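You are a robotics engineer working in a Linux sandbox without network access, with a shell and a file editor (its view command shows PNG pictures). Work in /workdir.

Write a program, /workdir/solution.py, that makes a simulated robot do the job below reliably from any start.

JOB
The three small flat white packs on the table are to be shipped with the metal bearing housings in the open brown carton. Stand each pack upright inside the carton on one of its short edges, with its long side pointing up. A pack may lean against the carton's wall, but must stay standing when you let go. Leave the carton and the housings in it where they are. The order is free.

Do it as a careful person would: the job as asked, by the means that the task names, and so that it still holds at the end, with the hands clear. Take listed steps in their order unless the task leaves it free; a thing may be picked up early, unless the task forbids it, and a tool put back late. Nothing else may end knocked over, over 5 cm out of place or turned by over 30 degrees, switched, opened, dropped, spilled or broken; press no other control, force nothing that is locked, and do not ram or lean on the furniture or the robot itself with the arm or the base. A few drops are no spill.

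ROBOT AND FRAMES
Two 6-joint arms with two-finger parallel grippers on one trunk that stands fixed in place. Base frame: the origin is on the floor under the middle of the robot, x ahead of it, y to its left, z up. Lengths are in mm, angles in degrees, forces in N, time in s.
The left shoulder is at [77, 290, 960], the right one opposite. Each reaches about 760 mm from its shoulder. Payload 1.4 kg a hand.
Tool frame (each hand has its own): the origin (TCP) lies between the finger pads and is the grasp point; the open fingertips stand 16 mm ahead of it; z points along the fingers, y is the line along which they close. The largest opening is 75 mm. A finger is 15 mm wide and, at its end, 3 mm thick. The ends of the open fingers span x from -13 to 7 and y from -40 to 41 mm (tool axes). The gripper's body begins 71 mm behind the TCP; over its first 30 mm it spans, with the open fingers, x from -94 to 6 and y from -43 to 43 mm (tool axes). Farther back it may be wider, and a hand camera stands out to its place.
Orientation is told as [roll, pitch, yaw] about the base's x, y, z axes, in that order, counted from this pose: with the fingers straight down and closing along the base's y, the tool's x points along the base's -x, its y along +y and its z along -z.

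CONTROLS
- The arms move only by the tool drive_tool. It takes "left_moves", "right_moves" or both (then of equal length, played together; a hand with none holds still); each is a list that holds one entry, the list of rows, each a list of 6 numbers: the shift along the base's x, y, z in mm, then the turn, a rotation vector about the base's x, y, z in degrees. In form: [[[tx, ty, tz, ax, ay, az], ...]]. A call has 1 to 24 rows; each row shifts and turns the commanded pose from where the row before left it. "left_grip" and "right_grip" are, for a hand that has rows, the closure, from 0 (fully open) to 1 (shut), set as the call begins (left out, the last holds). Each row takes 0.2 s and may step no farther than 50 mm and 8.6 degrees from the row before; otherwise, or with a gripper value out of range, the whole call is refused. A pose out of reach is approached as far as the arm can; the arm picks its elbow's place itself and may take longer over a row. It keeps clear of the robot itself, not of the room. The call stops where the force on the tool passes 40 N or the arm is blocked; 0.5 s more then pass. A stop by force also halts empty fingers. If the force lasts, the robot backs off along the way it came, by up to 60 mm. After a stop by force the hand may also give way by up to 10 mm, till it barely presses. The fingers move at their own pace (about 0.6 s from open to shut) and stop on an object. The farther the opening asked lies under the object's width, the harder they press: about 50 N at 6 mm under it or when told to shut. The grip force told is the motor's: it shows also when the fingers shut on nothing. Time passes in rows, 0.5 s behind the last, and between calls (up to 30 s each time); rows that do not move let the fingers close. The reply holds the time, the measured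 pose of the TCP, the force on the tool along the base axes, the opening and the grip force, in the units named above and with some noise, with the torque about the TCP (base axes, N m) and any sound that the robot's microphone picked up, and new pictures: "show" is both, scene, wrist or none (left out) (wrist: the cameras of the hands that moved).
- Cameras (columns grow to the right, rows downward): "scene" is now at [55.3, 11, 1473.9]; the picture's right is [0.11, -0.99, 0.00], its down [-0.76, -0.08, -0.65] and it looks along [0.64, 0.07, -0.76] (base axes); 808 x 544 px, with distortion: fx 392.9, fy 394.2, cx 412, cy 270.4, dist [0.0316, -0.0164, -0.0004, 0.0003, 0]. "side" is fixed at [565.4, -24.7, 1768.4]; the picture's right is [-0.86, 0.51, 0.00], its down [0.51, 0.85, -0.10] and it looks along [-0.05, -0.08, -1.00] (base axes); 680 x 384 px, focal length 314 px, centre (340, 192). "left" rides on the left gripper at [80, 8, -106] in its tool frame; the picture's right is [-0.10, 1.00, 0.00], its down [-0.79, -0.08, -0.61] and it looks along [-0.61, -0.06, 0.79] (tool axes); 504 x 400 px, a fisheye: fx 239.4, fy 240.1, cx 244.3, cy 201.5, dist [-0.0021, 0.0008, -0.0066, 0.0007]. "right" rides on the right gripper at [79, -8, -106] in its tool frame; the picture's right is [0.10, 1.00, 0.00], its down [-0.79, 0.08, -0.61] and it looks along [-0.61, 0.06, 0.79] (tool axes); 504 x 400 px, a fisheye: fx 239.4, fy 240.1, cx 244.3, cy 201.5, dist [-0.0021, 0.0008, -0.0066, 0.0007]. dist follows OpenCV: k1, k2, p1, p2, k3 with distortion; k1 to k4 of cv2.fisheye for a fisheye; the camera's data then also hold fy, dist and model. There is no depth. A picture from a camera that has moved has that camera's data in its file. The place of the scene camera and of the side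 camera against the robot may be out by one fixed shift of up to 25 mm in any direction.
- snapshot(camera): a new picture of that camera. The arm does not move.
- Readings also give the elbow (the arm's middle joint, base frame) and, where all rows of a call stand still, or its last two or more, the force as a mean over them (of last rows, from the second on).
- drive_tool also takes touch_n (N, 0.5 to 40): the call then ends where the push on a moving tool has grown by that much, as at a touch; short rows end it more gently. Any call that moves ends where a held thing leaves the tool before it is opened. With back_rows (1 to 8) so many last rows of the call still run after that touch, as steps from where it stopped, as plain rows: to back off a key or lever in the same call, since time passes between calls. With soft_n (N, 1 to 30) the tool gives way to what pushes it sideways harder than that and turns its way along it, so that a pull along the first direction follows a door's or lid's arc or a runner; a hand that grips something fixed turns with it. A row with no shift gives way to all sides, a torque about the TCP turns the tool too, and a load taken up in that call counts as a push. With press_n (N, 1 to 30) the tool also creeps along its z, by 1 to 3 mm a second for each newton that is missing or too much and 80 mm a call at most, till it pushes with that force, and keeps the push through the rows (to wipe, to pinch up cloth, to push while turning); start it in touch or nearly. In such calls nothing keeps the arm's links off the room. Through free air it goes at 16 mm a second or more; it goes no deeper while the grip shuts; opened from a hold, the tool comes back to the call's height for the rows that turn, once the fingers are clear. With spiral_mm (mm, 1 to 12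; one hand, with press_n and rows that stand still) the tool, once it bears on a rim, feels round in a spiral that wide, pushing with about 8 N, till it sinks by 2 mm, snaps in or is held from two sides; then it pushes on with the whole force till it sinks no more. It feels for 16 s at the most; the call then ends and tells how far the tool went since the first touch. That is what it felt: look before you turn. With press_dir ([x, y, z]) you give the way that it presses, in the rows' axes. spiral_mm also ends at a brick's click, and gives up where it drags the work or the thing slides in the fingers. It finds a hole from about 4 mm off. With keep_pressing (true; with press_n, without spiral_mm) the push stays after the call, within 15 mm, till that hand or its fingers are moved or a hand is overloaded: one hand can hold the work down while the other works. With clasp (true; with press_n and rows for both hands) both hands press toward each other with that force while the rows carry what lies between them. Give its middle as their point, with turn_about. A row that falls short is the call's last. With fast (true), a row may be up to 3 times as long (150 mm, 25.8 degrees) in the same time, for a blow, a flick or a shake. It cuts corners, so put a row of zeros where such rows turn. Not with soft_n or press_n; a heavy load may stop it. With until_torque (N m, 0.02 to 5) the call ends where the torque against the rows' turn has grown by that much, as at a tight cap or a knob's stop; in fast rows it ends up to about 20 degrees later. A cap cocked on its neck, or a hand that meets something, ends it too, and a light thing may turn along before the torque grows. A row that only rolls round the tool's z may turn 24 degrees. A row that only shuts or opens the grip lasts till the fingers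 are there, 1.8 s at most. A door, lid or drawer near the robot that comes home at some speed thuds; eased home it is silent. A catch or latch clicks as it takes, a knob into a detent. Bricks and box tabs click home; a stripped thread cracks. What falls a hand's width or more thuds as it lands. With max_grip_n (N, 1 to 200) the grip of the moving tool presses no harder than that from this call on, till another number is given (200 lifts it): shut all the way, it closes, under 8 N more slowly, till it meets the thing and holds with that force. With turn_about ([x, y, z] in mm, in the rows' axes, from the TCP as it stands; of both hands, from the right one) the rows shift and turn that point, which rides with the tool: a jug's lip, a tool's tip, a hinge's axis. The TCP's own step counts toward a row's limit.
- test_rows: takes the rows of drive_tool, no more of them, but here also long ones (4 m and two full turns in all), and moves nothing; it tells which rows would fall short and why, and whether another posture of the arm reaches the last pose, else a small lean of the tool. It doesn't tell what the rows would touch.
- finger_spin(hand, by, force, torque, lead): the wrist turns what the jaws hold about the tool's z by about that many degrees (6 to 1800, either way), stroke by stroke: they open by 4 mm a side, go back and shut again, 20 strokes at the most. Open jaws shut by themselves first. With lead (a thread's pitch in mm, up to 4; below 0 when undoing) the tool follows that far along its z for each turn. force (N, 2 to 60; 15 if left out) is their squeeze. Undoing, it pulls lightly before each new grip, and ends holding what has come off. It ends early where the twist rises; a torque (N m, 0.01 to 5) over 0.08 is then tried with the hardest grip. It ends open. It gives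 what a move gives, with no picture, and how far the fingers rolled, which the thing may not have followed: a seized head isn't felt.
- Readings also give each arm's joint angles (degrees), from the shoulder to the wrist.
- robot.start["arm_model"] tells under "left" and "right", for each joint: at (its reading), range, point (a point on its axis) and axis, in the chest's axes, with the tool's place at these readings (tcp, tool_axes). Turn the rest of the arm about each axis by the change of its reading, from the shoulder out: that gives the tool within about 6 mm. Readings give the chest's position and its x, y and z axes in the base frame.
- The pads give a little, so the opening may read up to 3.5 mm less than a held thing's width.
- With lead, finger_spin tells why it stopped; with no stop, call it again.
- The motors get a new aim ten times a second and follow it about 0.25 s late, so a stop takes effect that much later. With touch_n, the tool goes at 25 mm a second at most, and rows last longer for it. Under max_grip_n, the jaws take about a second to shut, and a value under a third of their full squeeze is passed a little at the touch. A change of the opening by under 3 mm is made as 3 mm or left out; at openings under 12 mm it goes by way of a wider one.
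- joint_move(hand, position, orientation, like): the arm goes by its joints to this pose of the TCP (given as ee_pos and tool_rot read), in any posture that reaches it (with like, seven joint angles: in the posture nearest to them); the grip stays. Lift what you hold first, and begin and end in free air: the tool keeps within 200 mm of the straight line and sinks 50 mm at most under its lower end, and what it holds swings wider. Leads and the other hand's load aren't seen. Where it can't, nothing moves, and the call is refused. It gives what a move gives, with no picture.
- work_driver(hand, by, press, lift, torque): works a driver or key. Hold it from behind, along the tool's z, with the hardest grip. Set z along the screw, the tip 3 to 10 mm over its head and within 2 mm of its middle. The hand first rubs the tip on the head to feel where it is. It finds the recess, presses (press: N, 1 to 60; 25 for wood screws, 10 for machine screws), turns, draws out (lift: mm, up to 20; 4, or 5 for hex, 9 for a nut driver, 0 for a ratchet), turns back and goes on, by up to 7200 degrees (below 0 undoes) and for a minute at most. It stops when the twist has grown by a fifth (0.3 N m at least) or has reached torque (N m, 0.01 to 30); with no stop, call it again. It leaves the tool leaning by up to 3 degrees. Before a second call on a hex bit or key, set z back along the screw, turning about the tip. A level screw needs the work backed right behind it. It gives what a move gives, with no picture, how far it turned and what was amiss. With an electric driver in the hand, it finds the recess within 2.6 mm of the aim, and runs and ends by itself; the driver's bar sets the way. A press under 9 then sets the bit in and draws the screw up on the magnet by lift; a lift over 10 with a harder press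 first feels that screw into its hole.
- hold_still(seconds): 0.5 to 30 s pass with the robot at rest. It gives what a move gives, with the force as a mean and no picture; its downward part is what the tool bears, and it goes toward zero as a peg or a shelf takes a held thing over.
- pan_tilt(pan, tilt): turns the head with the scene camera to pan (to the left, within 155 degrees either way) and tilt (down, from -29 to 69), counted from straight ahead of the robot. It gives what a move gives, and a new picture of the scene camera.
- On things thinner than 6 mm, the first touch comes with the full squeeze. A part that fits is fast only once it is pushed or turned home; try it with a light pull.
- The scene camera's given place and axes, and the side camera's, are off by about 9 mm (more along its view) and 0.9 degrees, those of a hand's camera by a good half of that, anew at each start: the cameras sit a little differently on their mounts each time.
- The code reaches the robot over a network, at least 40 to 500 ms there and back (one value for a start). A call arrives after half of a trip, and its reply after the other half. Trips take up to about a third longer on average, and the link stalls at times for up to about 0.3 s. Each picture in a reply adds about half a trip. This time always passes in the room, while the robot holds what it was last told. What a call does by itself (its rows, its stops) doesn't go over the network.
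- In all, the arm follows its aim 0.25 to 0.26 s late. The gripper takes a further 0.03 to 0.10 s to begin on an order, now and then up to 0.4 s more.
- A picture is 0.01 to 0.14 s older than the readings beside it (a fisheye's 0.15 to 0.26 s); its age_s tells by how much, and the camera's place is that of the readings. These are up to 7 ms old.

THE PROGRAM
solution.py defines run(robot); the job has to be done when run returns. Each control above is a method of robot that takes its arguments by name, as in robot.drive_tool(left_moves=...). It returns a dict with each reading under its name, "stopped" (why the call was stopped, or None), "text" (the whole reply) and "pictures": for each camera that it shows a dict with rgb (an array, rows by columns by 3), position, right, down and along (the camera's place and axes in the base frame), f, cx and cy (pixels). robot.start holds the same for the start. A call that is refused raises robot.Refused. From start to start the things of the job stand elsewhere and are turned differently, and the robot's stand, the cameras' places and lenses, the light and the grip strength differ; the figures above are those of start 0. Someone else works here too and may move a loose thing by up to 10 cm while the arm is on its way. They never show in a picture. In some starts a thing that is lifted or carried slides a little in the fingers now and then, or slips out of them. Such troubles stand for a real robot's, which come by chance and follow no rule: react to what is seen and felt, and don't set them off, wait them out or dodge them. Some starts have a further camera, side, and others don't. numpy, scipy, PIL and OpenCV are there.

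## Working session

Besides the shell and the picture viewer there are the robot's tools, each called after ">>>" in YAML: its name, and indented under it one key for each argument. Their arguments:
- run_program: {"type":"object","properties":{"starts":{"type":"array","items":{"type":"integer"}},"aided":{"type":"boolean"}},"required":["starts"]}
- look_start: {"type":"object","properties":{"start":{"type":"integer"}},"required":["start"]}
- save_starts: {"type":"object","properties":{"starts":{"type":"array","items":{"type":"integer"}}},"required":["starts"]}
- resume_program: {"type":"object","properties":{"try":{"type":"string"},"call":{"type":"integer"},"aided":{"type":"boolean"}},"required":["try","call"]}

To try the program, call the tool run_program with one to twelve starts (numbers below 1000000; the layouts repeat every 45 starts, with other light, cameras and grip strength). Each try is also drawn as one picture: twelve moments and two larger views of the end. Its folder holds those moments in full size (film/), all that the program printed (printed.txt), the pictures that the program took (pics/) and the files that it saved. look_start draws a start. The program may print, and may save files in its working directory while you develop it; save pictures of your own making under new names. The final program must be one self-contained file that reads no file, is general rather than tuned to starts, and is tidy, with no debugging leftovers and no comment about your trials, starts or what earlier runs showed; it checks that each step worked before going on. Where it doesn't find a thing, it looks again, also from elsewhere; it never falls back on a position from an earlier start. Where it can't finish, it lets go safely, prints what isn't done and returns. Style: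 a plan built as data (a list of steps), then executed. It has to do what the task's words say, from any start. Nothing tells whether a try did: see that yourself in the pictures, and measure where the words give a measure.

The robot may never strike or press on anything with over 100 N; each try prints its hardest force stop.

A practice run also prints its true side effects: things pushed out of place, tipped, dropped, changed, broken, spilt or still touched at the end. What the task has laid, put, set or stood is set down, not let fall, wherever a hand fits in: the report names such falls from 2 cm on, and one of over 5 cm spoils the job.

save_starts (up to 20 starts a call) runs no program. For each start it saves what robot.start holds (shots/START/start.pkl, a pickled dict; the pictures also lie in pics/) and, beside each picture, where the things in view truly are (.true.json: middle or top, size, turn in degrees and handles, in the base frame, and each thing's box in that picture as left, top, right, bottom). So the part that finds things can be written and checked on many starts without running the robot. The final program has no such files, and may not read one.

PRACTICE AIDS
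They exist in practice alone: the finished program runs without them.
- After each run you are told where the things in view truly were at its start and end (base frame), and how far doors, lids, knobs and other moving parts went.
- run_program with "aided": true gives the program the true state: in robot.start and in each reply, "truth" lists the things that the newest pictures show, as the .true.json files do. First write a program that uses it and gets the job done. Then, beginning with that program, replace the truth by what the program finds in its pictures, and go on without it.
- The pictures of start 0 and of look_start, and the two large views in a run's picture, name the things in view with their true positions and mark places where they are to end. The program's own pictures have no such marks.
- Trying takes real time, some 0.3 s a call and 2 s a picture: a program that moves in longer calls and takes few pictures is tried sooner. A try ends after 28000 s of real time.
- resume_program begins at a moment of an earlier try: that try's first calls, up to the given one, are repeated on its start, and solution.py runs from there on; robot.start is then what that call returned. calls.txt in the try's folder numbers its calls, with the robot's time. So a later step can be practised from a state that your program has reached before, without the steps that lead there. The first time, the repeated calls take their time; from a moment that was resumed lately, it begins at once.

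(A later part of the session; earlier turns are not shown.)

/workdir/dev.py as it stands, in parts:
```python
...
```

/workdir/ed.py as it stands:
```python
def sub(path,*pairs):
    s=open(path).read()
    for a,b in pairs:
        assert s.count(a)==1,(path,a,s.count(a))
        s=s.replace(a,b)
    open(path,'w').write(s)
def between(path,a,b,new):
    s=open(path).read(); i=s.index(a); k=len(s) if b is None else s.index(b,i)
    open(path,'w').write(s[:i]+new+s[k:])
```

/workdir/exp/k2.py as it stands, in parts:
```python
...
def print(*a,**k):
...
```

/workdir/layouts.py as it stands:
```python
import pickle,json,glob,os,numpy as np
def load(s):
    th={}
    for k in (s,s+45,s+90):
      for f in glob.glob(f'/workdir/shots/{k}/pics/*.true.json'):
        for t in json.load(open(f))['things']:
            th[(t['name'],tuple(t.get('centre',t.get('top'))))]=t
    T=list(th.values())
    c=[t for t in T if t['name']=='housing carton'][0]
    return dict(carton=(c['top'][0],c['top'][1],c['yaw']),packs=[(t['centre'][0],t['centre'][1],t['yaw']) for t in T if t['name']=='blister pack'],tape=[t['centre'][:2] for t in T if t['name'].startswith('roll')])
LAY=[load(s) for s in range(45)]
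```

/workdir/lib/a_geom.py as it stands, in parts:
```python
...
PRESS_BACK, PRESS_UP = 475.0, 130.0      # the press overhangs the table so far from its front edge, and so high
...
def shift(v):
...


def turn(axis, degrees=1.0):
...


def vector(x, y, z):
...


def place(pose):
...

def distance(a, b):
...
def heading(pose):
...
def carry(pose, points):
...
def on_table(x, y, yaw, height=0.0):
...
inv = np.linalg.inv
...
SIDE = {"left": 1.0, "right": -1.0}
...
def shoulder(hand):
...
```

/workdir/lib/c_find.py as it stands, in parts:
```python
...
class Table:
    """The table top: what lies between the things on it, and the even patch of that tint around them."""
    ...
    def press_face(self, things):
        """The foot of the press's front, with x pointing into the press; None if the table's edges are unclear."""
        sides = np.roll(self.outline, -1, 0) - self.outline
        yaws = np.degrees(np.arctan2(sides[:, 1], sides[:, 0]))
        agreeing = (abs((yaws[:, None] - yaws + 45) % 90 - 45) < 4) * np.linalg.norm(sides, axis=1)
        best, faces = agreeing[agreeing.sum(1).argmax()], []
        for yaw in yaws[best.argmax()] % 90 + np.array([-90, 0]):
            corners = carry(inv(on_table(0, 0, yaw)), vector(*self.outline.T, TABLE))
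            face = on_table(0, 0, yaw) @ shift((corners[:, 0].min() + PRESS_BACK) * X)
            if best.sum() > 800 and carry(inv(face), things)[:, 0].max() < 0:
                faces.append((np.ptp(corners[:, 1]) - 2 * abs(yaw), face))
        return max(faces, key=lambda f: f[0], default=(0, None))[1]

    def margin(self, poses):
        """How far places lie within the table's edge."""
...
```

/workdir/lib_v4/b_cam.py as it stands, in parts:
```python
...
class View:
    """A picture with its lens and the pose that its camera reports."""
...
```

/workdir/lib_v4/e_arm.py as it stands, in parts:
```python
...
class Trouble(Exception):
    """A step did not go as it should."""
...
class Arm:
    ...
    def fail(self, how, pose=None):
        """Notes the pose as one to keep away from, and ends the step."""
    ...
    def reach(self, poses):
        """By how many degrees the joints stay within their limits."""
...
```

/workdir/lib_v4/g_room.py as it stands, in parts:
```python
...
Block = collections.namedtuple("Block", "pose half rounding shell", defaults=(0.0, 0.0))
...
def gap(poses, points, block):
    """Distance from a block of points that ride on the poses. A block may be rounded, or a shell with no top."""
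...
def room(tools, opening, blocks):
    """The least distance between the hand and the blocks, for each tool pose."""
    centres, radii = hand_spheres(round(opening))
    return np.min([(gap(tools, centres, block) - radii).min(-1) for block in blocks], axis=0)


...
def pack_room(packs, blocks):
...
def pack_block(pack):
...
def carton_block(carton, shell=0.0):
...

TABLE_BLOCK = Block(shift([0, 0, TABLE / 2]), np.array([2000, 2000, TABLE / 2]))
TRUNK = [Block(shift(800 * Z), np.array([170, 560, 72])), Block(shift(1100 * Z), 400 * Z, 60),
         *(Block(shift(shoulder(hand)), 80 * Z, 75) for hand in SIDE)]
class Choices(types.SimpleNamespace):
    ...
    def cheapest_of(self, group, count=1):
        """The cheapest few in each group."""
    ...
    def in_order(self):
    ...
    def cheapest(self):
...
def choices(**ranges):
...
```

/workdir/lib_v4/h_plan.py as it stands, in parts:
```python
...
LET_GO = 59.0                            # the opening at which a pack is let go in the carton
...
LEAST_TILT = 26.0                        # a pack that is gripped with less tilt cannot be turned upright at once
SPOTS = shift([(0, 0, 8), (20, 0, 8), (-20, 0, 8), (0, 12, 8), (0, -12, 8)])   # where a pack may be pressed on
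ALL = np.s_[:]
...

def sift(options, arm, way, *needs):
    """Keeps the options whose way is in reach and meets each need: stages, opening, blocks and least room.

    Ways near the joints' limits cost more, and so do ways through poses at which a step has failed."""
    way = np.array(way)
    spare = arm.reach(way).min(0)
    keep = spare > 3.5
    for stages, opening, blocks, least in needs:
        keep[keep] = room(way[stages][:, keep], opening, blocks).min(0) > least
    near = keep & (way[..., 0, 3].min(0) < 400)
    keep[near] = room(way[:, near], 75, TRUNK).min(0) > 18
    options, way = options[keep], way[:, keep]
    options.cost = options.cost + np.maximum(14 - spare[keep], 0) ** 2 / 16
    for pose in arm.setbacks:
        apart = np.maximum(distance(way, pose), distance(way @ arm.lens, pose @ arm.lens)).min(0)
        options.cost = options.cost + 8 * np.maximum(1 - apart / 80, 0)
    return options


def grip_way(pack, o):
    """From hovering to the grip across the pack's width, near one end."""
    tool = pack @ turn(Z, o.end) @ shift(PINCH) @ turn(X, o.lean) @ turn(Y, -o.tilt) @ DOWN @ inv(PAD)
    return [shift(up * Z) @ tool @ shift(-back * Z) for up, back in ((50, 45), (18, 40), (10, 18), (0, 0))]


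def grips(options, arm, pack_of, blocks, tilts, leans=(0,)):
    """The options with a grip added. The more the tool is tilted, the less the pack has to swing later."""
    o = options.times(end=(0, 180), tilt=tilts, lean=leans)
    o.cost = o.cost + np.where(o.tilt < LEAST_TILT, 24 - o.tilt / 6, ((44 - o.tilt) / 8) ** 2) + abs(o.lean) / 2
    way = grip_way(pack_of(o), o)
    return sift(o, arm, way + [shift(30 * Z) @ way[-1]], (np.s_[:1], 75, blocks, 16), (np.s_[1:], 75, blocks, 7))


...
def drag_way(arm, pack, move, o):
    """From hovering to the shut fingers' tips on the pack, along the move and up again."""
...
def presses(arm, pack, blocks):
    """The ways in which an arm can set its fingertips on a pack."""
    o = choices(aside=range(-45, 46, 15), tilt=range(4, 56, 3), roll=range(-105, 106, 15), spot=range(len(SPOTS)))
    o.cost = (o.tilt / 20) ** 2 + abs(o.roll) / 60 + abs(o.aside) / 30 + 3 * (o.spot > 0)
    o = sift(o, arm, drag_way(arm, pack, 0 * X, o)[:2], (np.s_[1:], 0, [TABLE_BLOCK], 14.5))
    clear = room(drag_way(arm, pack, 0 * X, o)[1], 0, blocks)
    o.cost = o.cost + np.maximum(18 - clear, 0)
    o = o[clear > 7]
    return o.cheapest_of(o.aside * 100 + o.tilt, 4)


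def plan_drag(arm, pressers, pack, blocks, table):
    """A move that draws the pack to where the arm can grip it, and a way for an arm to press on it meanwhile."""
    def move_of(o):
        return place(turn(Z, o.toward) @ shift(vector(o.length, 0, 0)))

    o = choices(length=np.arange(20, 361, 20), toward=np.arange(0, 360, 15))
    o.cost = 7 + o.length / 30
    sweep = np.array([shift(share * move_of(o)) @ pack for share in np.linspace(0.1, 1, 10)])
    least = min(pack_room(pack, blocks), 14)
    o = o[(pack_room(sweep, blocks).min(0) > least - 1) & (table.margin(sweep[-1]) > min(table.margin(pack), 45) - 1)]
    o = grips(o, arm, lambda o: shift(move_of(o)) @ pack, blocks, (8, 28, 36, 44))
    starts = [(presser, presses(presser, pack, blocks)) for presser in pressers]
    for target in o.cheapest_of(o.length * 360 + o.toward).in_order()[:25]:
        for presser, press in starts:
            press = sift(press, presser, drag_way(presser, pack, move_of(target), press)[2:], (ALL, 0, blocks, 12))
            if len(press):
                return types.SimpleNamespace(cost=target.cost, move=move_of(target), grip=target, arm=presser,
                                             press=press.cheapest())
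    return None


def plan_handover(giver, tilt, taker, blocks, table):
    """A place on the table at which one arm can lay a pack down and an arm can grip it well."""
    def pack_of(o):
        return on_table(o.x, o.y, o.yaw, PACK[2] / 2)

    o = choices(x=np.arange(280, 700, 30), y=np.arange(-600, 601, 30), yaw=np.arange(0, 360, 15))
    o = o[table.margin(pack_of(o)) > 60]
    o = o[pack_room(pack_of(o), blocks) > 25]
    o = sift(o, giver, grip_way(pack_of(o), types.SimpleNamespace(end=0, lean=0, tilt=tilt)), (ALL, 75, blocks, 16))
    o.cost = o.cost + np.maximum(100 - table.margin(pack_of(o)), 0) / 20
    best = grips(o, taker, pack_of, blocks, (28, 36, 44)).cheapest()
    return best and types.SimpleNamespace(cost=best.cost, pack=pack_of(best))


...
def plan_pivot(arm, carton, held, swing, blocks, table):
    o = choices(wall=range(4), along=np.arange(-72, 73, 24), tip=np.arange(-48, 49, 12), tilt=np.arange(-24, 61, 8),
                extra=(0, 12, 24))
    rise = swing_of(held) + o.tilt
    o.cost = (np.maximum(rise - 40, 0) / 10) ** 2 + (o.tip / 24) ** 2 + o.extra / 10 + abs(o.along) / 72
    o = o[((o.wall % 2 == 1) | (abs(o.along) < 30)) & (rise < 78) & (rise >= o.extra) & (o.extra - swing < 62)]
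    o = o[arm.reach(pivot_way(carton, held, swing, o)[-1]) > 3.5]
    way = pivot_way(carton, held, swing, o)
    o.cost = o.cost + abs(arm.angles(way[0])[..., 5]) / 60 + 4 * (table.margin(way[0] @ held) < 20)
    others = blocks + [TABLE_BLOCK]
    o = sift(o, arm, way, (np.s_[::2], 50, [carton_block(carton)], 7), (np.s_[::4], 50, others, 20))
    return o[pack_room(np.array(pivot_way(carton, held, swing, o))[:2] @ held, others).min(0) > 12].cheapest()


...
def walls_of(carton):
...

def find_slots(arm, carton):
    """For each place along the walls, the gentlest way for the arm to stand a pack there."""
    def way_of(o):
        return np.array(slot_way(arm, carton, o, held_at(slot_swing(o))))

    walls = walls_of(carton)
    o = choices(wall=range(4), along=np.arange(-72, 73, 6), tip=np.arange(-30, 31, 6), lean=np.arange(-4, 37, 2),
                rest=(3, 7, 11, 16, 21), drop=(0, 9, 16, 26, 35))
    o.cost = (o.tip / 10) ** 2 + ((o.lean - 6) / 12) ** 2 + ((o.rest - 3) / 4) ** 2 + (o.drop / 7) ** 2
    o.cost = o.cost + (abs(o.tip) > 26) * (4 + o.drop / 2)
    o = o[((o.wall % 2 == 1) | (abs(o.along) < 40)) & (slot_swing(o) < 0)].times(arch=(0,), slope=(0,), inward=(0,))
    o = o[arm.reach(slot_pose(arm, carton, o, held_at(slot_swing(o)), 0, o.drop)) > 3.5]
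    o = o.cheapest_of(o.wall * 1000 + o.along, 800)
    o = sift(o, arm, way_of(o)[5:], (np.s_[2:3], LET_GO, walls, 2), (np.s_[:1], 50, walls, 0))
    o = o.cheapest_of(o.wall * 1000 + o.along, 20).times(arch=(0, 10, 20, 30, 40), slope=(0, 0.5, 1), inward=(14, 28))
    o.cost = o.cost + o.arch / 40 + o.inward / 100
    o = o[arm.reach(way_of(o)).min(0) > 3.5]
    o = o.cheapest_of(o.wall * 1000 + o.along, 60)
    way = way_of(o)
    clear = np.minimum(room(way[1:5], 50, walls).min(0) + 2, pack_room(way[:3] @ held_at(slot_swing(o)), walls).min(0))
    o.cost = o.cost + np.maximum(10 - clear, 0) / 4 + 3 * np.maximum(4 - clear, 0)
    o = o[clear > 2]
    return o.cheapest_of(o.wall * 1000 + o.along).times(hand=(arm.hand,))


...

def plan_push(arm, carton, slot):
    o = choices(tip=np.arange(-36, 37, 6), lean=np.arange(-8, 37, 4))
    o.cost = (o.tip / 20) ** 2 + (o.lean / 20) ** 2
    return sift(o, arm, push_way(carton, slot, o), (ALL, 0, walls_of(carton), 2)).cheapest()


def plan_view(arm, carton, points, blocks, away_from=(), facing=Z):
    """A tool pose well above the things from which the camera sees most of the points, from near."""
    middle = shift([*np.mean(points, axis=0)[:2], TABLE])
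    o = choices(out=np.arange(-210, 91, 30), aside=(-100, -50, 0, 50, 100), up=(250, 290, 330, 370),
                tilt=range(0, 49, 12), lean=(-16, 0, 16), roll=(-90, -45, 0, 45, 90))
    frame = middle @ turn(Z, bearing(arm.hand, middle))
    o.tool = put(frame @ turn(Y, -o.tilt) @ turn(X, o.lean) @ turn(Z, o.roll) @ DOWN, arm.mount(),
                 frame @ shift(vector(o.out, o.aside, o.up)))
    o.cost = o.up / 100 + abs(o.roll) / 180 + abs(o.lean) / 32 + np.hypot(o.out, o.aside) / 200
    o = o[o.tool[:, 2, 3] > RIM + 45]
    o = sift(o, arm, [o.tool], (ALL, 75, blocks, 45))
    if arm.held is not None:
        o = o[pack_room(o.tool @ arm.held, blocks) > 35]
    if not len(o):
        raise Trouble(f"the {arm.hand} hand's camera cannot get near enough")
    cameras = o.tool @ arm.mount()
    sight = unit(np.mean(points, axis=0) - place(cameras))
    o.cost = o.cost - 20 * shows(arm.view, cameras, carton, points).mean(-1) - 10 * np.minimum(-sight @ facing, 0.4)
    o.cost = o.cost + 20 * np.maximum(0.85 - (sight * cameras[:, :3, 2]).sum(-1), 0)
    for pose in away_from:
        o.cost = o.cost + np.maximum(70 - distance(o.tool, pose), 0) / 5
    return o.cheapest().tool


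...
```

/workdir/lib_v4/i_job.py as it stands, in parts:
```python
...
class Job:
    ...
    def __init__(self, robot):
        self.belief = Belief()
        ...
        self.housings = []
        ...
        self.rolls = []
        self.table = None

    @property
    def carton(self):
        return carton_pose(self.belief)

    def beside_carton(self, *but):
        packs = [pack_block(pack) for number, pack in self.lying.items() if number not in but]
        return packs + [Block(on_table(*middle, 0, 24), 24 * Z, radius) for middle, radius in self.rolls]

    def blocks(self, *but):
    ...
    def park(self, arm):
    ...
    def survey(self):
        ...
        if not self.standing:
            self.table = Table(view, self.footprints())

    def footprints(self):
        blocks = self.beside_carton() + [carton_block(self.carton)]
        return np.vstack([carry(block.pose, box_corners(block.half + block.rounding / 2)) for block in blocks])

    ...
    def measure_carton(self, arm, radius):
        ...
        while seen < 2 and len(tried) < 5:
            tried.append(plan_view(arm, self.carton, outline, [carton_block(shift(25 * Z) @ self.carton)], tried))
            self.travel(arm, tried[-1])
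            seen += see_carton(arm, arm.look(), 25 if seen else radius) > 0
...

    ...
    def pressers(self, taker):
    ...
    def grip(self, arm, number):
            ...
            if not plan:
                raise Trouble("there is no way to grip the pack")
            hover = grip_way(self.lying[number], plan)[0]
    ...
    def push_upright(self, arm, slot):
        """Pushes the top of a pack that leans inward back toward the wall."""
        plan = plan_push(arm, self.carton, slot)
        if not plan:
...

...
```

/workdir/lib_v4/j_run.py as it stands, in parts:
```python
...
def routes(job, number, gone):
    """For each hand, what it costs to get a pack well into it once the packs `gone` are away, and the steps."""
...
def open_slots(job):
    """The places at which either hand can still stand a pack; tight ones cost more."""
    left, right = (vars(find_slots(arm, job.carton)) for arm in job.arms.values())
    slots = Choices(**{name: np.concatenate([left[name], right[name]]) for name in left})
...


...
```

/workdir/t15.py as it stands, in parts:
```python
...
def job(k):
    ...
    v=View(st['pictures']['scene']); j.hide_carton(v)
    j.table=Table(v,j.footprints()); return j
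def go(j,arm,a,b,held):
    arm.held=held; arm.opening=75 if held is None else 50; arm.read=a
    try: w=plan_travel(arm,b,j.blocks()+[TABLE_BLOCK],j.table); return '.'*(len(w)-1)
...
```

View /workdir/v/a.png

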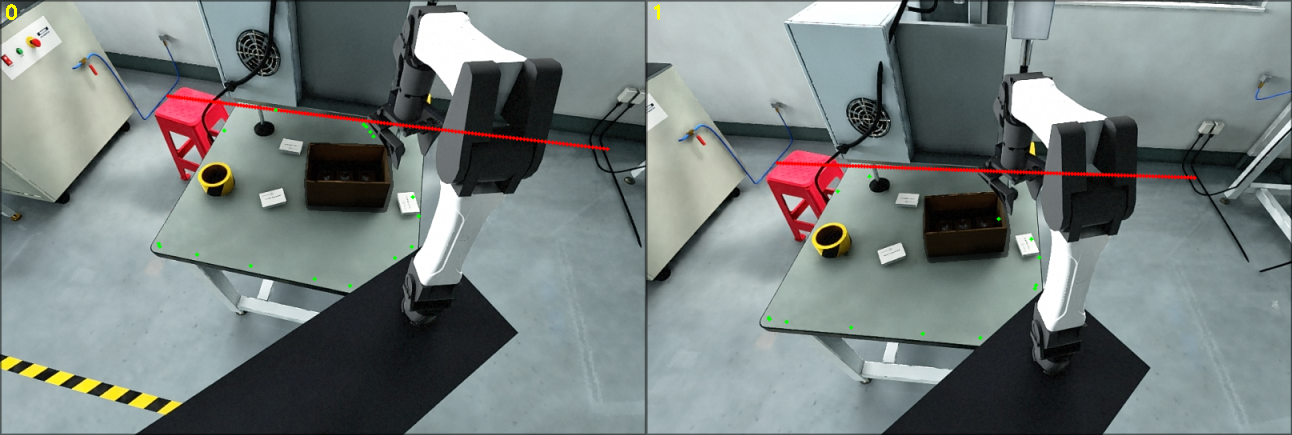

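```bash
cd /workdir; cat > /tmp/e3.py <<'EOF'
from ed import *
sub('lib/c_find.py',("carry(inv(face), things)[:, 0].max() < 0:","carry(inv(face), things)[:, 0].max() < 35:"))
sub('lib/g_room.py',("""TABLE_BLOCK = Block(""",'''def press_blocks(face):
    """The press's body, and the space under it in which its legs stand."""
    half = np.array([400, 1000, 400])
    return [] if face is None else [Block(face @ shift([back + 400, 0, up + 400]), half)
                                    for back, up in ((0, PRESS_UP), (35, 0))]


TABLE_BLOCK = Block('''),
("""    return np.min([(gap(tools, centres, block) - radii).min(-1) for block in blocks], axis=0)""",
"""    return np.min([(gap(tools, centres, block) - radii).min(-1) for block in blocks], axis=0)"""))
between('lib/h_plan.py','def sift(','def grip_way(','''def sift(options, arm, way, *needs):
    """Keeps the options whose way is in reach and meets each need: stages, opening, blocks, least and ample room.

    Ways cost more if they are tight, near the joints' limits, or near poses at which a step has failed."""
    way = np.array(way)
    spare = arm.reach(way).min(0)
    keep, cost = spare > 3.5, options.cost + np.maximum(14 - spare, 0) ** 2 / 16
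    for stages, opening, blocks, least, ample in needs:
        clear = room(way[stages][:, keep], opening, blocks).min(0)
        cost[keep] += 0.7 * np.maximum(ample - clear, 0)
        keep[keep] = clear > least
    near = keep & (way[..., 0, 3].min(0) < 400)
    keep[near] = room(way[:, near], 75, TRUNK).min(0) > 18
    options, way = options[keep], way[:, keep]
    options.cost = cost[keep]
    for pose in arm.setbacks:
        apart = np.maximum(distance(way, pose), distance(way @ arm.lens, pose @ arm.lens)).min(0)
        options.cost = options.cost + 8 * np.maximum(1 - apart / 80, 0)
    return options


''')
sub('lib/h_plan.py',
("(np.s_[:1], 75, blocks, 16), (np.s_[1:], 75, blocks, 7))","(np.s_[:1], 75, blocks, 14, 18), (np.s_[1:], 75, blocks, 5, 13))"),
("""    o = sift(o, arm, drag_way(arm, pack, 0 * X, o)[:2], (np.s_[1:], 0, [TABLE_BLOCK], 14.5))
    clear = room(drag_way(arm, pack, 0 * X, o)[1], 0, blocks)
    o.cost = o.cost + np.maximum(18 - clear, 0)
    o = o[clear > 7]
""","""    o = o[np.sin(np.radians(o.tilt)) * np.cos(np.radians(o.roll)) < math.sin(math.radians(MOST_DIP))]
    o = sift(o, arm, drag_way(arm, pack, 0 * X, o)[:2], (np.s_[1:], 0, [TABLE_BLOCK], 14.5, 0), (ALL, 0, blocks, 5, 18))
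"""),
("SPOTS = shift(","MOST_DIP = 34.5                          # tilted any more, the fingers bear on their slanted backs, not their tips\nSPOTS = shift("),
("(ALL, 0, blocks, 12))","(ALL, 0, blocks, 9, 14))"),
("(ALL, 75, blocks, 16))\n    o.cost = o.cost + np.maximum(100","(ALL, 75, blocks, 16, 0))\n    o.cost = o.cost + np.maximum(100"),
("(np.s_[::2], 50, [carton_block(carton)], 7), (np.s_[::4], 50, others, 20))","(np.s_[::2], 50, [carton_block(carton)], 7, 0), (np.s_[::4], 50, others, 16, 22))"),
("def find_slots(arm, carton):","def find_slots(arm, carton, press):"),
("(np.s_[2:3], LET_GO, walls, 2), (np.s_[:1], 50, walls, 0))","(np.s_[2:3], LET_GO, walls, 2, 0), (np.s_[:1], 50, walls, 0, 0),\n             (np.s_[2:], LET_GO, press + [TABLE_BLOCK], 8, 18))"),
("""    clear = np.minimum(room(way[1:5], 50, walls).min(0) + 2,""","""    clear = np.minimum(room(way[:5], 50, walls + press).min(0) + 2,"""),
("def plan_push(arm, carton, slot):","def plan_push(arm, carton, slot, press):"),
("(ALL, 0, walls_of(carton), 2)).cheapest()","(ALL, 0, walls_of(carton) + press, 2, 6)).cheapest()"),
("(ALL, 75, blocks, 45))","(ALL, 75, blocks, 45, 0))"))
sub('lib/i_job.py',
("""        self.table = None

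""","""        self.table = None
        self.press = []                  # blocks that cover the press at the back of the table

"""),
("""    def beside_carton(self, *but):
        packs = [pack_block(pack) for number, pack in self.lying.items() if number not in but]
        return packs + [Block(on_table(*middle, 0, 24), 24 * Z, radius) for middle, radius in self.rolls]
""","""    def loose_things(self, *but):
        packs = [pack_block(pack) for number, pack in self.lying.items() if number not in but]
        return packs + [Block(on_table(*middle, 0, 24), 24 * Z, radius) for middle, radius in self.rolls]

    def beside_carton(self, *but):
        return self.loose_things(*but) + self.press
"""),
("""            self.table = Table(view, self.footprints())
""","""            self.table = Table(view, self.footprints())
            self.press = press_blocks(self.table.press_face(self.footprints())) or self.press
"""),
("blocks = self.beside_carton() + [carton_block(self.carton)]\n        return np.vstack","blocks = self.loose_things() + [carton_block(self.carton)]\n        return np.vstack"),
("""            tried.append(plan_view(arm, self.carton, outline, [carton_block(shift(25 * Z) @ self.carton)], tried))
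""","""            blocks = [carton_block(shift(25 * Z) @ self.carton), *self.press]
            tried.append(plan_view(arm, self.carton, outline, blocks, tried))
"""),
("plan_push(arm, self.carton, slot)","plan_push(arm, self.carton, slot, self.press)"),
("""                raise Trouble("there is no way to grip the pack")""","""                arm.fail("has no way to grip the pack")"""))
sub('lib/j_run.py',("find_slots(arm, job.carton)","find_slots(arm, job.carton, job.press)"))
sub('t15.py',("j.table=Table(v,j.footprints()); return j","""j.table=Table(v,j.footprints())
    if k==23: j.table=Table(View(pickle.load(open('runs/025_start113/park.pkl','rb'))[0][0]),j.footprints())
    j.press=press_blocks(j.table.press_face(j.footprints())); return j"""))
EOF
python /tmp/e3.py; (OMP_NUM_THREADS=1 python t15.py $(seq 0 22) > /tmp/p1.txt 2>&1 &  OMP_NUM_THREADS=1 timeout 570 python t15.py $(seq 23 44) > /tmp/p2.txt 2>&1; wait); cat /tmp/p1.txt /tmp/p2.txt
```

```text
0 8s  Gr44 ..P3 .L16r11d9t24 | Dl180 .Gr44 ..P3 ..L26r16t-30 | Dl260 .Gr44 .P3 ..L23r11d26 | 2s
1 17s  Gl32 .P4 .L2 | Dl100 Gl44 .P1 ..L3 | Dr120 Gr28 ..P5 ..L1 | 2s
2 14s  Gr44 .P1 ..L1 | ..Gr44 ..P1 ..L0 | Dl100 Gl44 ..P1 .L1 | 2s
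3 27s  Gl28 .P5 ..L2 | Dr60 Gr44 .P2 .L2 | Dl80 Gl40 ..P1 ..L1 | 3s
4 22s  .Gl40 ..P2 .L2 | Gl28 .P7 ..L0 | Dl220s .Gl44 ..P1 ..L0 | 2s
5 15s  Gr44 .P4 .L3 | .Gl44 ..P1 ..L1 | Gl28 .P5 .L0 | 2s
6 10s  Gr44 .P6 .L43r16d35 | Gl44 ..P3 .L35r7d35t24 | Gl44 ..P3 .L31r16d26 | 1s
7 12s  Gl44 ..P2 .L14r11d16 | Dl40 Gl36 ..P6 .L6t-24 | Dr120 .Gl44 ..P3 .L6t24 | 2s
8 14s  Gl40 ..P3 ..L1 | Gl44 .P3 .L1 | Dr100 Gr44 .P1 .L1 | 2s
9 12s  Gr44 ..P1 ..L3 | Gl44 ..P1 ..L1 | Gl44 .P1 ..L1 | 2s
10 14s  Gl44 .P3 ..L10d9t-24 | Gl44 .P3 .L13r11d16 | Gr44 ..P0 ..L2 | 1s
11 9s  Gl44 .P3 ..L6r7 | Dr80 Gr44 ..P1 ..L2 | NO-grip 1s
12 10s  .Gr44 ..P4 ..L1 | Gr44 P4 ..L1 | Gl32 .P4 ..L1 | 1s
13 7s  Gl44 .P3 ..L14r7d9t24 | Gl28 ..P10 .L27r16d16t-24 | Dl80 .Gl44 ..P3 .L21r16d16 | 1s
14 15s  Gl32 .P3 .L1 | Gr32 ..P4 ..L1 | Dl80 Gl44 ..P0 .L1 | 1s
15 13s  Gl44 ..P1 ..L2 | .Gl28 ..P5 .L1 | Dl40 Gl36 .P1 .L3 | 2s
16 8s  Gr36 ..P4 .L4t18 | Dl220 .Gr44 .P2 .L9r11 | NO-grip 1s
17 17s  Gr44 ..P1 ..L0 | Gl40 ..P1 ..L0 | .Gr28 ..P6 .L0 | 2s
18 9s  Gr44 ..P0 .L1 | Gl36 .P3 .L4 | .Gr40 ..P1 .L1 | 1s
19 15s  .Gl44 ..P0 .L1 | Gl40 ..P0 ..L0 | Dr40 .Gr44 ..P0 ..L1 | 2s
20 13s  Gr44 ..P2 .L6t-18 | Gl36 .P6 ..L7t-24 | Dl160 .Gr44 ..P1 .L6t18 | 1s
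21 10s  ..Gl48 ..P1 ..L3r7 | Gl28 ..P6 ..L1 | Dl140 Gl44 ..P1 .L3 | 2s
22 24s  Gl40 ..P1 .L2 | Gl28 .P6 ..L0 | NO-grip 1s
23 17s  Dr120 .Gr44 ..P0 .L0 | Dr200 .Gr44 ..P0 ..L0 | .Gr4 H[ 340. -300.] .Gr44 ..P0 ..L2 | 3s
24 15s  Gr44 .P1 ..L1 | Gl44 ..P1 ..L1 | Gl36 .P2 ..L1 | 1s
25 10s  Gr44 ..P0 ..L1 | .Gr44 ..P0 .L1 | Gl44 ..P1 ..L1 | 2s
26 11s  Gr44 ..P2 .L3r7 | Gl28 ..P5 ..L4t18 | NO-grip 1s
27 11s  Gl44 .P3 .L6r7 | Gl44 .P3 .L4r7 | Gr44 ..P1 .L1 | 1s
28 14s  Gr44 ..P1 .L0 | Gl44 ..P1 ..L0 | Gl44 .P1 ..L2 | 2s
29 14s  Gl44 ..P0 .L0 | .Gl28 ..P5 ..L1 | Gl28 ..P5 ..L0 | 2s
30 8s  Gr44 ..P3 ..L12r11t-24 | Gl44 ..P4 ..L19r7t30 | Dl260 .Gr44 .P3 .L16r11d9t24 | 1s
31 7s  Gr48 ..P6 .L7t24 | Dl140 .Gr44 ..P7 .L9d9t-24 | NO-grip 2s
32 13s  Gr44 .P1 .L1 | Gl28 ..P6 .L3 | Dl120 Gl28 ..P6 ..L1 | 2s
33 13s  Gr44 ..P1 .L1 | Gl32 ..P4 .L3 | Dl140 Gl40 .P1 ..L1 | 2s
34 13s  .Gl44 ..P0 ..L2 | Gl44 ..P0 .L1 | Gl40 ..P0 .L1 | 2s
35 12s  Gr44 ..P1 .L5r7 | Gl32 .P8 ..L12r11t24 | Dr220 .Gr44 .P1 .L3r7 | 2s
36 8s  Gr44 ..P2 .L2 | Gl44 ..P2 .L9r7t-18 | .Gr44 ..P1 ..L1 | 1s
37 12s  Gr44 ..P1 ..L2 | Gl44 ..P1 ..L2 | Gl44 ..P1 .L1 | 2s
38 14s  Gl44 ..P2 ..L6t-18 | Dr80 Gr48 ..P0 ..L2 | Dl320 .Gr40 ..P1 ..L2 | 2s
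39 13s  Gl28 ..P5 ..L1 | Gr44 .P3 ..L9r7t24 | Dl200s Gl36 ..P1 .L3 | 1s
40 10s  Gr44 ..P3 ..L7r7t24 | .Gr44 ..P3 .L5r7d9 | Dl180 .Gr44 ..P3 .L6r7 | 2s
41 15s  Gr44 .P1 .L1 | Gl44 .P3 .L0 | Dl60 Gl44 ..P3 ..L1 | 2s
42 9s  Gr44 ..P1 .L4 | Gl44 .P1 ..L2 | Gl44 .P1 .L1 | 1s
43 15s  Gr44 .P1 .L1 | Gl44 .P2 .L0 | Dl160 Gl44 .P2 .L1 | 2s
44 18s  Gl44 ..P1 ..L0 | Gr40 .P2 .L1 | Dl140 Gr44 ..P1 .L3 | 2s
```

```bash
cd /workdir; OMP_NUM_THREADS=1 python t39.py 11 16 22 26 31 39; cat > t46.py <<'EOF'
from t15 import *
for k in map(int,sys.argv[1:]):
    j=job(k)
    for n,p in j.lying.items():
        R=routes(j,n,frozenset(set(j.lying)-{n}))
        if min(c for c,_ in R.values())<90: continue
        blocks=j.blocks(*j.lying)
        print(k,n,place(p),heading(p),'carton room',pack_room(p,[carton_block(j.carton)]),'dist',[np.linalg.norm(place(p)-shoulder(h)).round() for h in SIDE])
        for h,a in j.arms.items():
            for dip in (34.5,38,41,45,60):
                globals()['MOST_DIP']=dip; presses.__globals__['MOST_DIP']=dip
                o=presses(a,p,blocks); print('  ',h,dip,len(o),vars(o.cheapest()) if len(o) and 0 else (len(o) and [int(getattr(o.cheapest(),q)) for q in ('cost','aside','tilt','roll','spot')]),end='')
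            print()
        presses.__globals__['MOST_DIP']=34.5
EOF
OMP_NUM_THREADS=1 python t46.py 11 16 22 26 31
```

```text
11: [0] l32/4 r10/2 m33 [1] l100/3 r100/3 m25 [2] l0/1 r4/1 m180
16: [0] l30/3 r8/1 m39 [1] l100/3 r100/3 m55 [2] l14/2 r14/2 m42
22: [0] l100/3 r100/3 m25 [1] l0/1 r22/3 m166 [2] l6/1 r10/2 m159
26: [0] l12/2 r0/1 m31 [1] l100/3 r100/3 m165 [2] l4/1 r26/3 m134
31: [0] l24/3 r2/1 m25 [1] l100/3 r100/3 m25 [2] l0/1 r12/2 m96
39: [0] l22/3 r0/1 m108 [1] l15/2 r37/4 m244 [2] l7/1 r29/3 m122
11 1 [760. 200. 758.] -90.0 carton room 117.75917986163957 dist [np.float64(735.0), np.float64(884.0)]
   left 34.5 0 0   left 38 0 0   left 41 0 0   left 45 4 [10, -15, 52, -30, 4]   left 60 23 [8, -15, 55, -30, 0]
   right 34.5 0 0   right 38 0 0   right 41 0 0   right 45 0 0   right 60 0 0
16 1 [754. 150. 758.] -90.0 carton room 109.66787354375647 dist [np.float64(738.0), np.float64(851.0)]
   left 34.5 0 0   left 38 0 0   left 41 0 0   left 45 4 [11, -15, 52, -30, 4]   left 60 19 [10, -15, 55, -30, 0]
   right 34.5 0 0   right 38 0 0   right 41 0 0   right 45 0 0   right 60 0 0
22 0 [ 351. -129.  758.] -5.0 carton room 27.98754160012374 dist [np.float64(556.0), np.float64(393.0)]
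   left 34.5 258 [2, 30, 16, -30, 0]   left 38 258 [2, 30, 16, -30, 0]   left 41 273 [2, 30, 16, -30, 0]   left 45 286 [2, 30, 16, -30, 0]   left 60 296 [2, 30, 16, -30, 0]
   right 34.5 392 [0, 0, 7, -30, 0]   right 38 392 [0, 0, 7, -30, 0]   right 41 444 [0, 0, 7, -30, 0]   right 45 469 [0, 0, 7, -30, 0]   right 60 499 [0, 0, 7, -30, 0]
26 1 [744. 200. 758.] -90.0 carton room 111.83354694748135 dist [np.float64(720.0), np.float64(871.0)]
   left 34.5 0 0   left 38 0 0   left 41 14 [9, 0, 49, -30, 4]   left 45 33 [7, 0, 52, -30, 0]   left 60 56 [7, 0, 52, -30, 0]
   right 34.5 0 0   right 38 0 0   right 41 0 0   right 45 0 0   right 60 0 0
31 1 [749. 200. 758.] -90.0 carton room 81.30040282530237 dist [np.float64(725.0), np.float64(875.0)]
   left 34.5 0 0   left 38 0 0   left 41 4 [10, -15, 49, -30, 4]   left 45 19 [7, 15, 52, 30, 0]   left 60 43 [7, 15, 52, 30, 0]
   right 34.5 0 0   right 38 0 0   right 41 0 0   right 45 0 0   right 60 0 0
```

View /workdir/v/a.png

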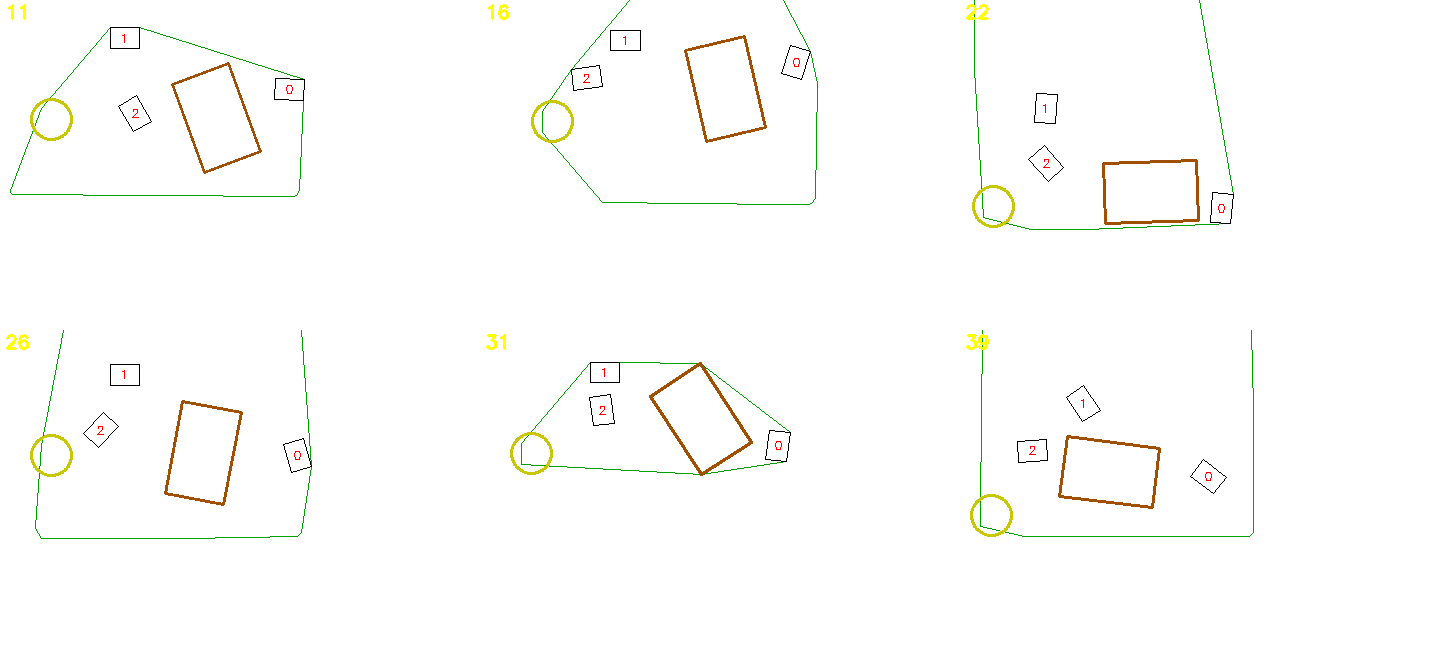

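```bash
cd /workdir; sed -i 's/tilt=range(4, 56, 3), roll=range(-105, 106, 15)/tilt=range(4, 71, 3), roll=range(-105, 106, 15)/' lib/h_plan.py; OMP_NUM_THREADS=1 python t46.py 11 16 26 31;  OMP_NUM_THREADS=1 python t15.py 11 16 26 31 39 0 30; cat > t47.py <<'EOF'
from t15 import *
j=job(22); pack=j.lying[0]; blocks=j.blocks(0,1,2); table=j.table; arm=j.arms['right']
def move_of(o): return place(turn(Z, o.toward) @ shift(vector(o.length, 0, 0)))
o = choices(length=np.arange(20, 361, 20), toward=np.arange(0, 360, 15))
o.cost = 7 + o.length / 30
sweep = np.array([shift(share * move_of(o)) @ pack for share in np.linspace(0.1, 1, 10)])
least = min(pack_room(pack, blocks), 14)
o = o[(pack_room(sweep, blocks).min(0) > least - 1) & (table.margin(sweep[-1]) > min(table.margin(pack), 45) - 1)]
print(len(o))
o = grips(o, arm, lambda o: shift(move_of(o)) @ pack, blocks, (8, 28, 36, 44)); print(len(o))
for t in o.cheapest_of(o.length * 360 + o.toward).in_order()[:25]:
    n=[]
    for p in j.pressers(arm):
        pr=presses(p,pack,blocks); n.append(len(sift(pr,p,drag_way(p,pack,move_of(t),pr)[2:],(ALL,0,blocks,9,14))))
    print(t.length,t.toward,t.tilt,round(t.cost,1),n,end=' | ')
EOF
OMP_NUM_THREADS=1 python t47.py
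```

```text
11 1 [760. 200. 758.] -90.0 carton room 117.75917986163957 dist [np.float64(735.0), np.float64(884.0)]
   left 34.5 0 0   left 38 0 0   left 41 0 0   left 45 4 [10, -15, 52, -30, 4]   left 60 23 [8, -15, 55, -30, 0]
   right 34.5 0 0   right 38 0 0   right 41 0 0   right 45 0 0   right 60 0 0
16 1 [754. 150. 758.] -90.0 carton room 109.66787354375647 dist [np.float64(738.0), np.float64(851.0)]
   left 34.5 0 0   left 38 0 0   left 41 0 0   left 45 4 [11, -15, 52, -30, 4]   left 60 19 [10, -15, 55, -30, 0]
   right 34.5 0 0   right 38 0 0   right 41 0 0   right 45 0 0   right 60 0 0
26 1 [744. 200. 758.] -90.0 carton room 111.83354694748135 dist [np.float64(720.0), np.float64(871.0)]
   left 34.5 0 0   left 38 0 0   left 41 14 [9, 0, 49, -30, 4]   left 45 33 [7, 0, 52, -30, 0]   left 60 56 [7, 0, 52, -30, 0]
   right 34.5 0 0   right 38 0 0   right 41 0 0   right 45 0 0   right 60 0 0
31 1 [749. 200. 758.] -90.0 carton room 81.30040282530237 dist [np.float64(725.0), np.float64(875.0)]
   left 34.5 0 0   left 38 0 0   left 41 4 [10, -15, 49, -30, 4]   left 45 19 [7, 15, 52, 30, 0]   left 60 43 [7, 15, 52, 30, 0]
   right 34.5 0 0   right 38 0 0   right 41 0 0   right 45 0 0   right 60 0 0
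11 9s  Gl44 .P3 ..L6r7 | Dr80 Gr44 ..P1 ..L2 | NO-grip 1s
16 8s  Gr36 ..P4 .L4t18 | Dl220 .Gr44 .P2 .L9r11 | NO-grip 1s
26 11s  Gr44 ..P2 .L3r7 | Gl28 ..P5 ..L4t18 | NO-grip 1s
31 8s  Gr48 ..P6 .L7t24 | Dl140 .Gr44 ..P7 .L9d9t-24 | NO-grip 2s
39 13s  Gl28 ..P5 ..L1 | Gr44 .P3 ..L9r7t24 | Dl200s Gl36 ..P1 .L3 | 1s
0 8s  Gr44 ..P3 .L16r11d9t24 | Dl180 .Gr44 ..P3 ..L26r16t-30 | Dl260 .Gr44 .P3 ..L23r11d26 | 2s
30 8s  Gr44 ..P3 ..L12r11t-24 | Gl44 ..P4 ..L19r7t30 | Dl260 .Gr44 .P3 .L16r11d9t24 | 1s
8
0
```

```bash
cd /workdir; cat > /tmp/e4.py <<'EOF'
from ed import *
sub('lib/h_plan.py',("[TABLE_BLOCK], 14.5, 0)","[TABLE_BLOCK], 12.5, 0)"),
("MOST_DIP = 34.5                          # tilted any more, the fingers bear on their slanted backs, not their tips","MOST_DIP = 34.5                          # the fingertips take a pack along only while their ends are this level"))
EOF
python /tmp/e4.py; OMP_NUM_THREADS=1 python t46.py 11 16 26 31;  OMP_NUM_THREADS=1 python t15.py 11 16 26 31 39 0 30; cat exp/drag.py; grep -n "plan_drag\|drag" runs/022_start61/log.txt | head -8; grep -n "plan_drag" runs/022_start84/log.txt | head -4
```

```text
11 12s  Gl44 .P3 ..L6r7 | Dr80 Gr44 ..P1 ..L2 | Dl260 Gl44 .P3 .L5r7 | 2s
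16 11s  Gr36 ..P4 .L4t18 | Dl220 .Gr44 .P2 .L9r11 | Dl280 .Gr44 .P2 ..L4t-18 | 2s
26 13s  Gr44 ..P2 .L3r7 | Gl28 ..P5 ..L4t18 | Dl280 Gl44 ..P1 ..L1 | 1s
31 10s  Gr48 ..P6 .L7t24 | Dl140 .Gr44 ..P6 .L17r11d16 | Dl220 Gl44 H[580. 120.] ..Gr44 ..P7 .L9d9t-24 | 3s
39 17s  Gl28 ..P5 ..L1 | Gr44 .P3 ..L9r7t24 | Dl220s Gl44 ..P0 .L3 | 2s
0 12s  Gr44 ..P3 .L16r11d9t24 | Dl180 .Gr44 ..P3 ..L26r16t-30 | Dl260 .Gr44 .P3 ..L23r11d26 | 2s
30 10s  Gr44 ..P3 ..L12r11t-24 | Gl44 ..P4 ..L19r7t30 | Dl260 .Gr44 .P3 .L16r11d9t24 | 1s

def _run(robot):
    job=Job(robot); job.survey(); arm=job.arms['left']; job.orient(arm); job.survey()
    n=max(job.lying,key=lambda k:place(job.lying[k])[0]*(place(job.lying[k])[1]>0))
    def st(tag):
        tip=place(arm.tool()@FINGERTIP); print(f"  {tag} tip {tip} aim-read {step_between(arm.read,arm.aim)[:3]} dq {arm.angles(arm.aim)-arm.angles(arm.read)} F {arm.force}")
    def truth():
        arm.look(); ps=[t for t in robot.shot['truth'] if t['name']=='blister pack']; p=min(ps,key=lambda t:np.linalg.norm(np.array(t['centre'])-place(job.lying[n]))); print('   TRUE',p['centre'],p['yaw'])
    for tilt,roll,depth in ((52,90,11),(52,0,11),(52,0,22),(46,0,11),(46,0,22)):
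        o=types.SimpleNamespace(aside=0,tilt=tilt,roll=roll,spot=0); move=np.array([-24.,0,0])
        way=drag_way(arm,job.lying[n],move,o); print('TRY',tilt,roll,depth,arm.reach(np.array(way)))
        if arm.reach(np.array(way)).min()<0: continue
        arm.open_to(75); pack=job.approach(arm,n,way[0]); truth(); arm.open_to(0); way=drag_way(arm,pack,move,o)
        for up in (22,3):
            arm.glide(shift(up*Z)@way[1]); arm.settle(shift(up*Z)@way[1],2); st(f'up{up}')
        pr=shift(-depth*Z)@way[1:-1]
        arm.glide(pr[0],pace=0.1); st('press'); truth()
        for p in pr[2::2]:
            arm.glide(p,pace=0.14); st('drag'); truth()
        arm.glide(way[-1]); arm.open_to(75); job.belief.loosen('pack',[10,10,5]); job.sight_pack(arm,n,45)
17:   plan_drag cost=15.0 move=[-231.8  -62.1    0. ] grip=namespace(cost=np.float64(15.0), length=np.int64(240), toward=np.int64(195), end=np.int64(0), tilt=np.int64(44), lean=np.int64(0)) arm=left press=namespace(cost=np.float64(3.1832053770580573), aside=np.int64(0), tilt=np.int64(25), roll=np.int64(-90), spot=np.int64(0))
42:   plan_drag cost=17.0 move=[-300.    0.    0.] grip=namespace(cost=np.float64(17.0), length=np.int64(300), toward=np.int64(180), end=np.int64(0), tilt=np.int64(44), lean=np.int64(0)) arm=left press=namespace(cost=np.float64(15.958797879221517), aside=np.int64(15), tilt=np.int64(55), roll=np.int64(30), spot=np.int64(3))
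69:   plan_drag cost=16.3 move=[-280.    0.    0.] grip=namespace(cost=np.float64(16.333333333333336), length=np.int64(280), toward=np.int64(180), end=np.int64(0), tilt=np.int64(44), lean=np.int64(0)) arm=left press=namespace(cost=np.float64(11.063349577596448), aside=np.int64(0), tilt=np.int64(55), roll=np.int64(-30), spot=np.int64(3))
76:   plan_drag cost=17.0 move=[-300.    0.    0.] grip=namespace(cost=np.float64(17.0), length=np.int64(300), toward=np.int64(180), end=np.int64(0), tilt=np.int64(44), lean=np.int64(0)) arm=left press=namespace(cost=np.float64(15.9609772349281), aside=np.int64(0), tilt=np.int64(55), roll=np.int64(30), spot=np.int64(3))
83:   plan_drag cost=17.0 move=[-300.    0.    0.] grip=namespace(cost=np.float64(17.0), length=np.int64(300), toward=np.int64(180), end=np.int64(0), tilt=np.int64(44), lean=np.int64(0)) arm=left press=namespace(cost=np.float64(17.501149530371276), aside=np.int64(0), tilt=np.int64(55), roll=np.int64(-30), spot=np.int64(3))
85:    drag #209 n3 off [ 2.9 -2.2  5.5] F [-0.6 -0.1 -2.3] w 0.0
91:   plan_drag cost=17.0 move=[-300.    0.    0.] grip=namespace(cost=np.float64(17.0), length=np.int64(300), toward=np.int64(180), end=np.int64(0), tilt=np.int64(44), lean=np.int64(0)) arm=left press=namespace(cost=np.float64(21.481599231595517), aside=np.int64(30), tilt=np.int64(55), roll=np.int64(30), spot=np.int64(3))
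98:   plan_drag cost=17.0 move=[-300.    0.    0.] grip=namespace(cost=np.float64(17.0), length=np.int64(300), toward=np.int64(180), end=np.int64(0), tilt=np.int64(44), lean=np.int64(0)) arm=left press=namespace(cost=np.float64(24.27679006026672), aside=np.int64(0), tilt=np.int64(55), roll=np.int64(-30), spot=np.int64(1))
61:   plan_drag cost=17.0 move=[-46.6 173.9   0. ] grip=namespace(cost=np.float64(17.0), length=np.int64(180), toward=np.int64(105), end=np.int64(0), tilt=np.int64(28), lean=np.int64(0)) arm=left press=namespace(cost=np.float64(11.260000000000002), aside=np.int64(-45), tilt=np.int64(52), roll=np.int64(0), spot=np.int64(1))
72:   plan_drag cost=17.0 move=[-46.6 173.9   0. ] grip=namespace(cost=np.float64(17.0), length=np.int64(180), toward=np.int64(105), end=np.int64(0), tilt=np.int64(28), lean=np.int64(0)) arm=left press=namespace(cost=np.float64(16.019179860916466), aside=np.int64(-45), tilt=np.int64(46), roll=np.int64(-15), spot=np.int64(1))
107:   plan_drag cost=17.7 move=[-51.8 193.2   0. ] grip=namespace(cost=np.float64(17.666666666666668), length=np.int64(200), toward=np.int64(105), end=np.int64(0), tilt=np.int64(28), lean=np.int64(0)) arm=left press=namespace(cost=np.float64(19.75314540542142), aside=np.int64(-30), tilt=np.int64(43), roll=np.int64(15), spot=np.int64(1))
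118:   plan_drag cost=17.7 move=[-51.8 193.2   0. ] grip=namespace(cost=np.float64(17.666666666666668), length=np.int64(200), toward=np.int64(105), end=np.int64(0), tilt=np.int64(28), lean=np.int64(0)) arm=left press=namespace(cost=np.float64(25.104107881534496), aside=np.int64(-45), tilt=np.int64(46), roll=np.int64(-15), spot=np.int64(1))
```

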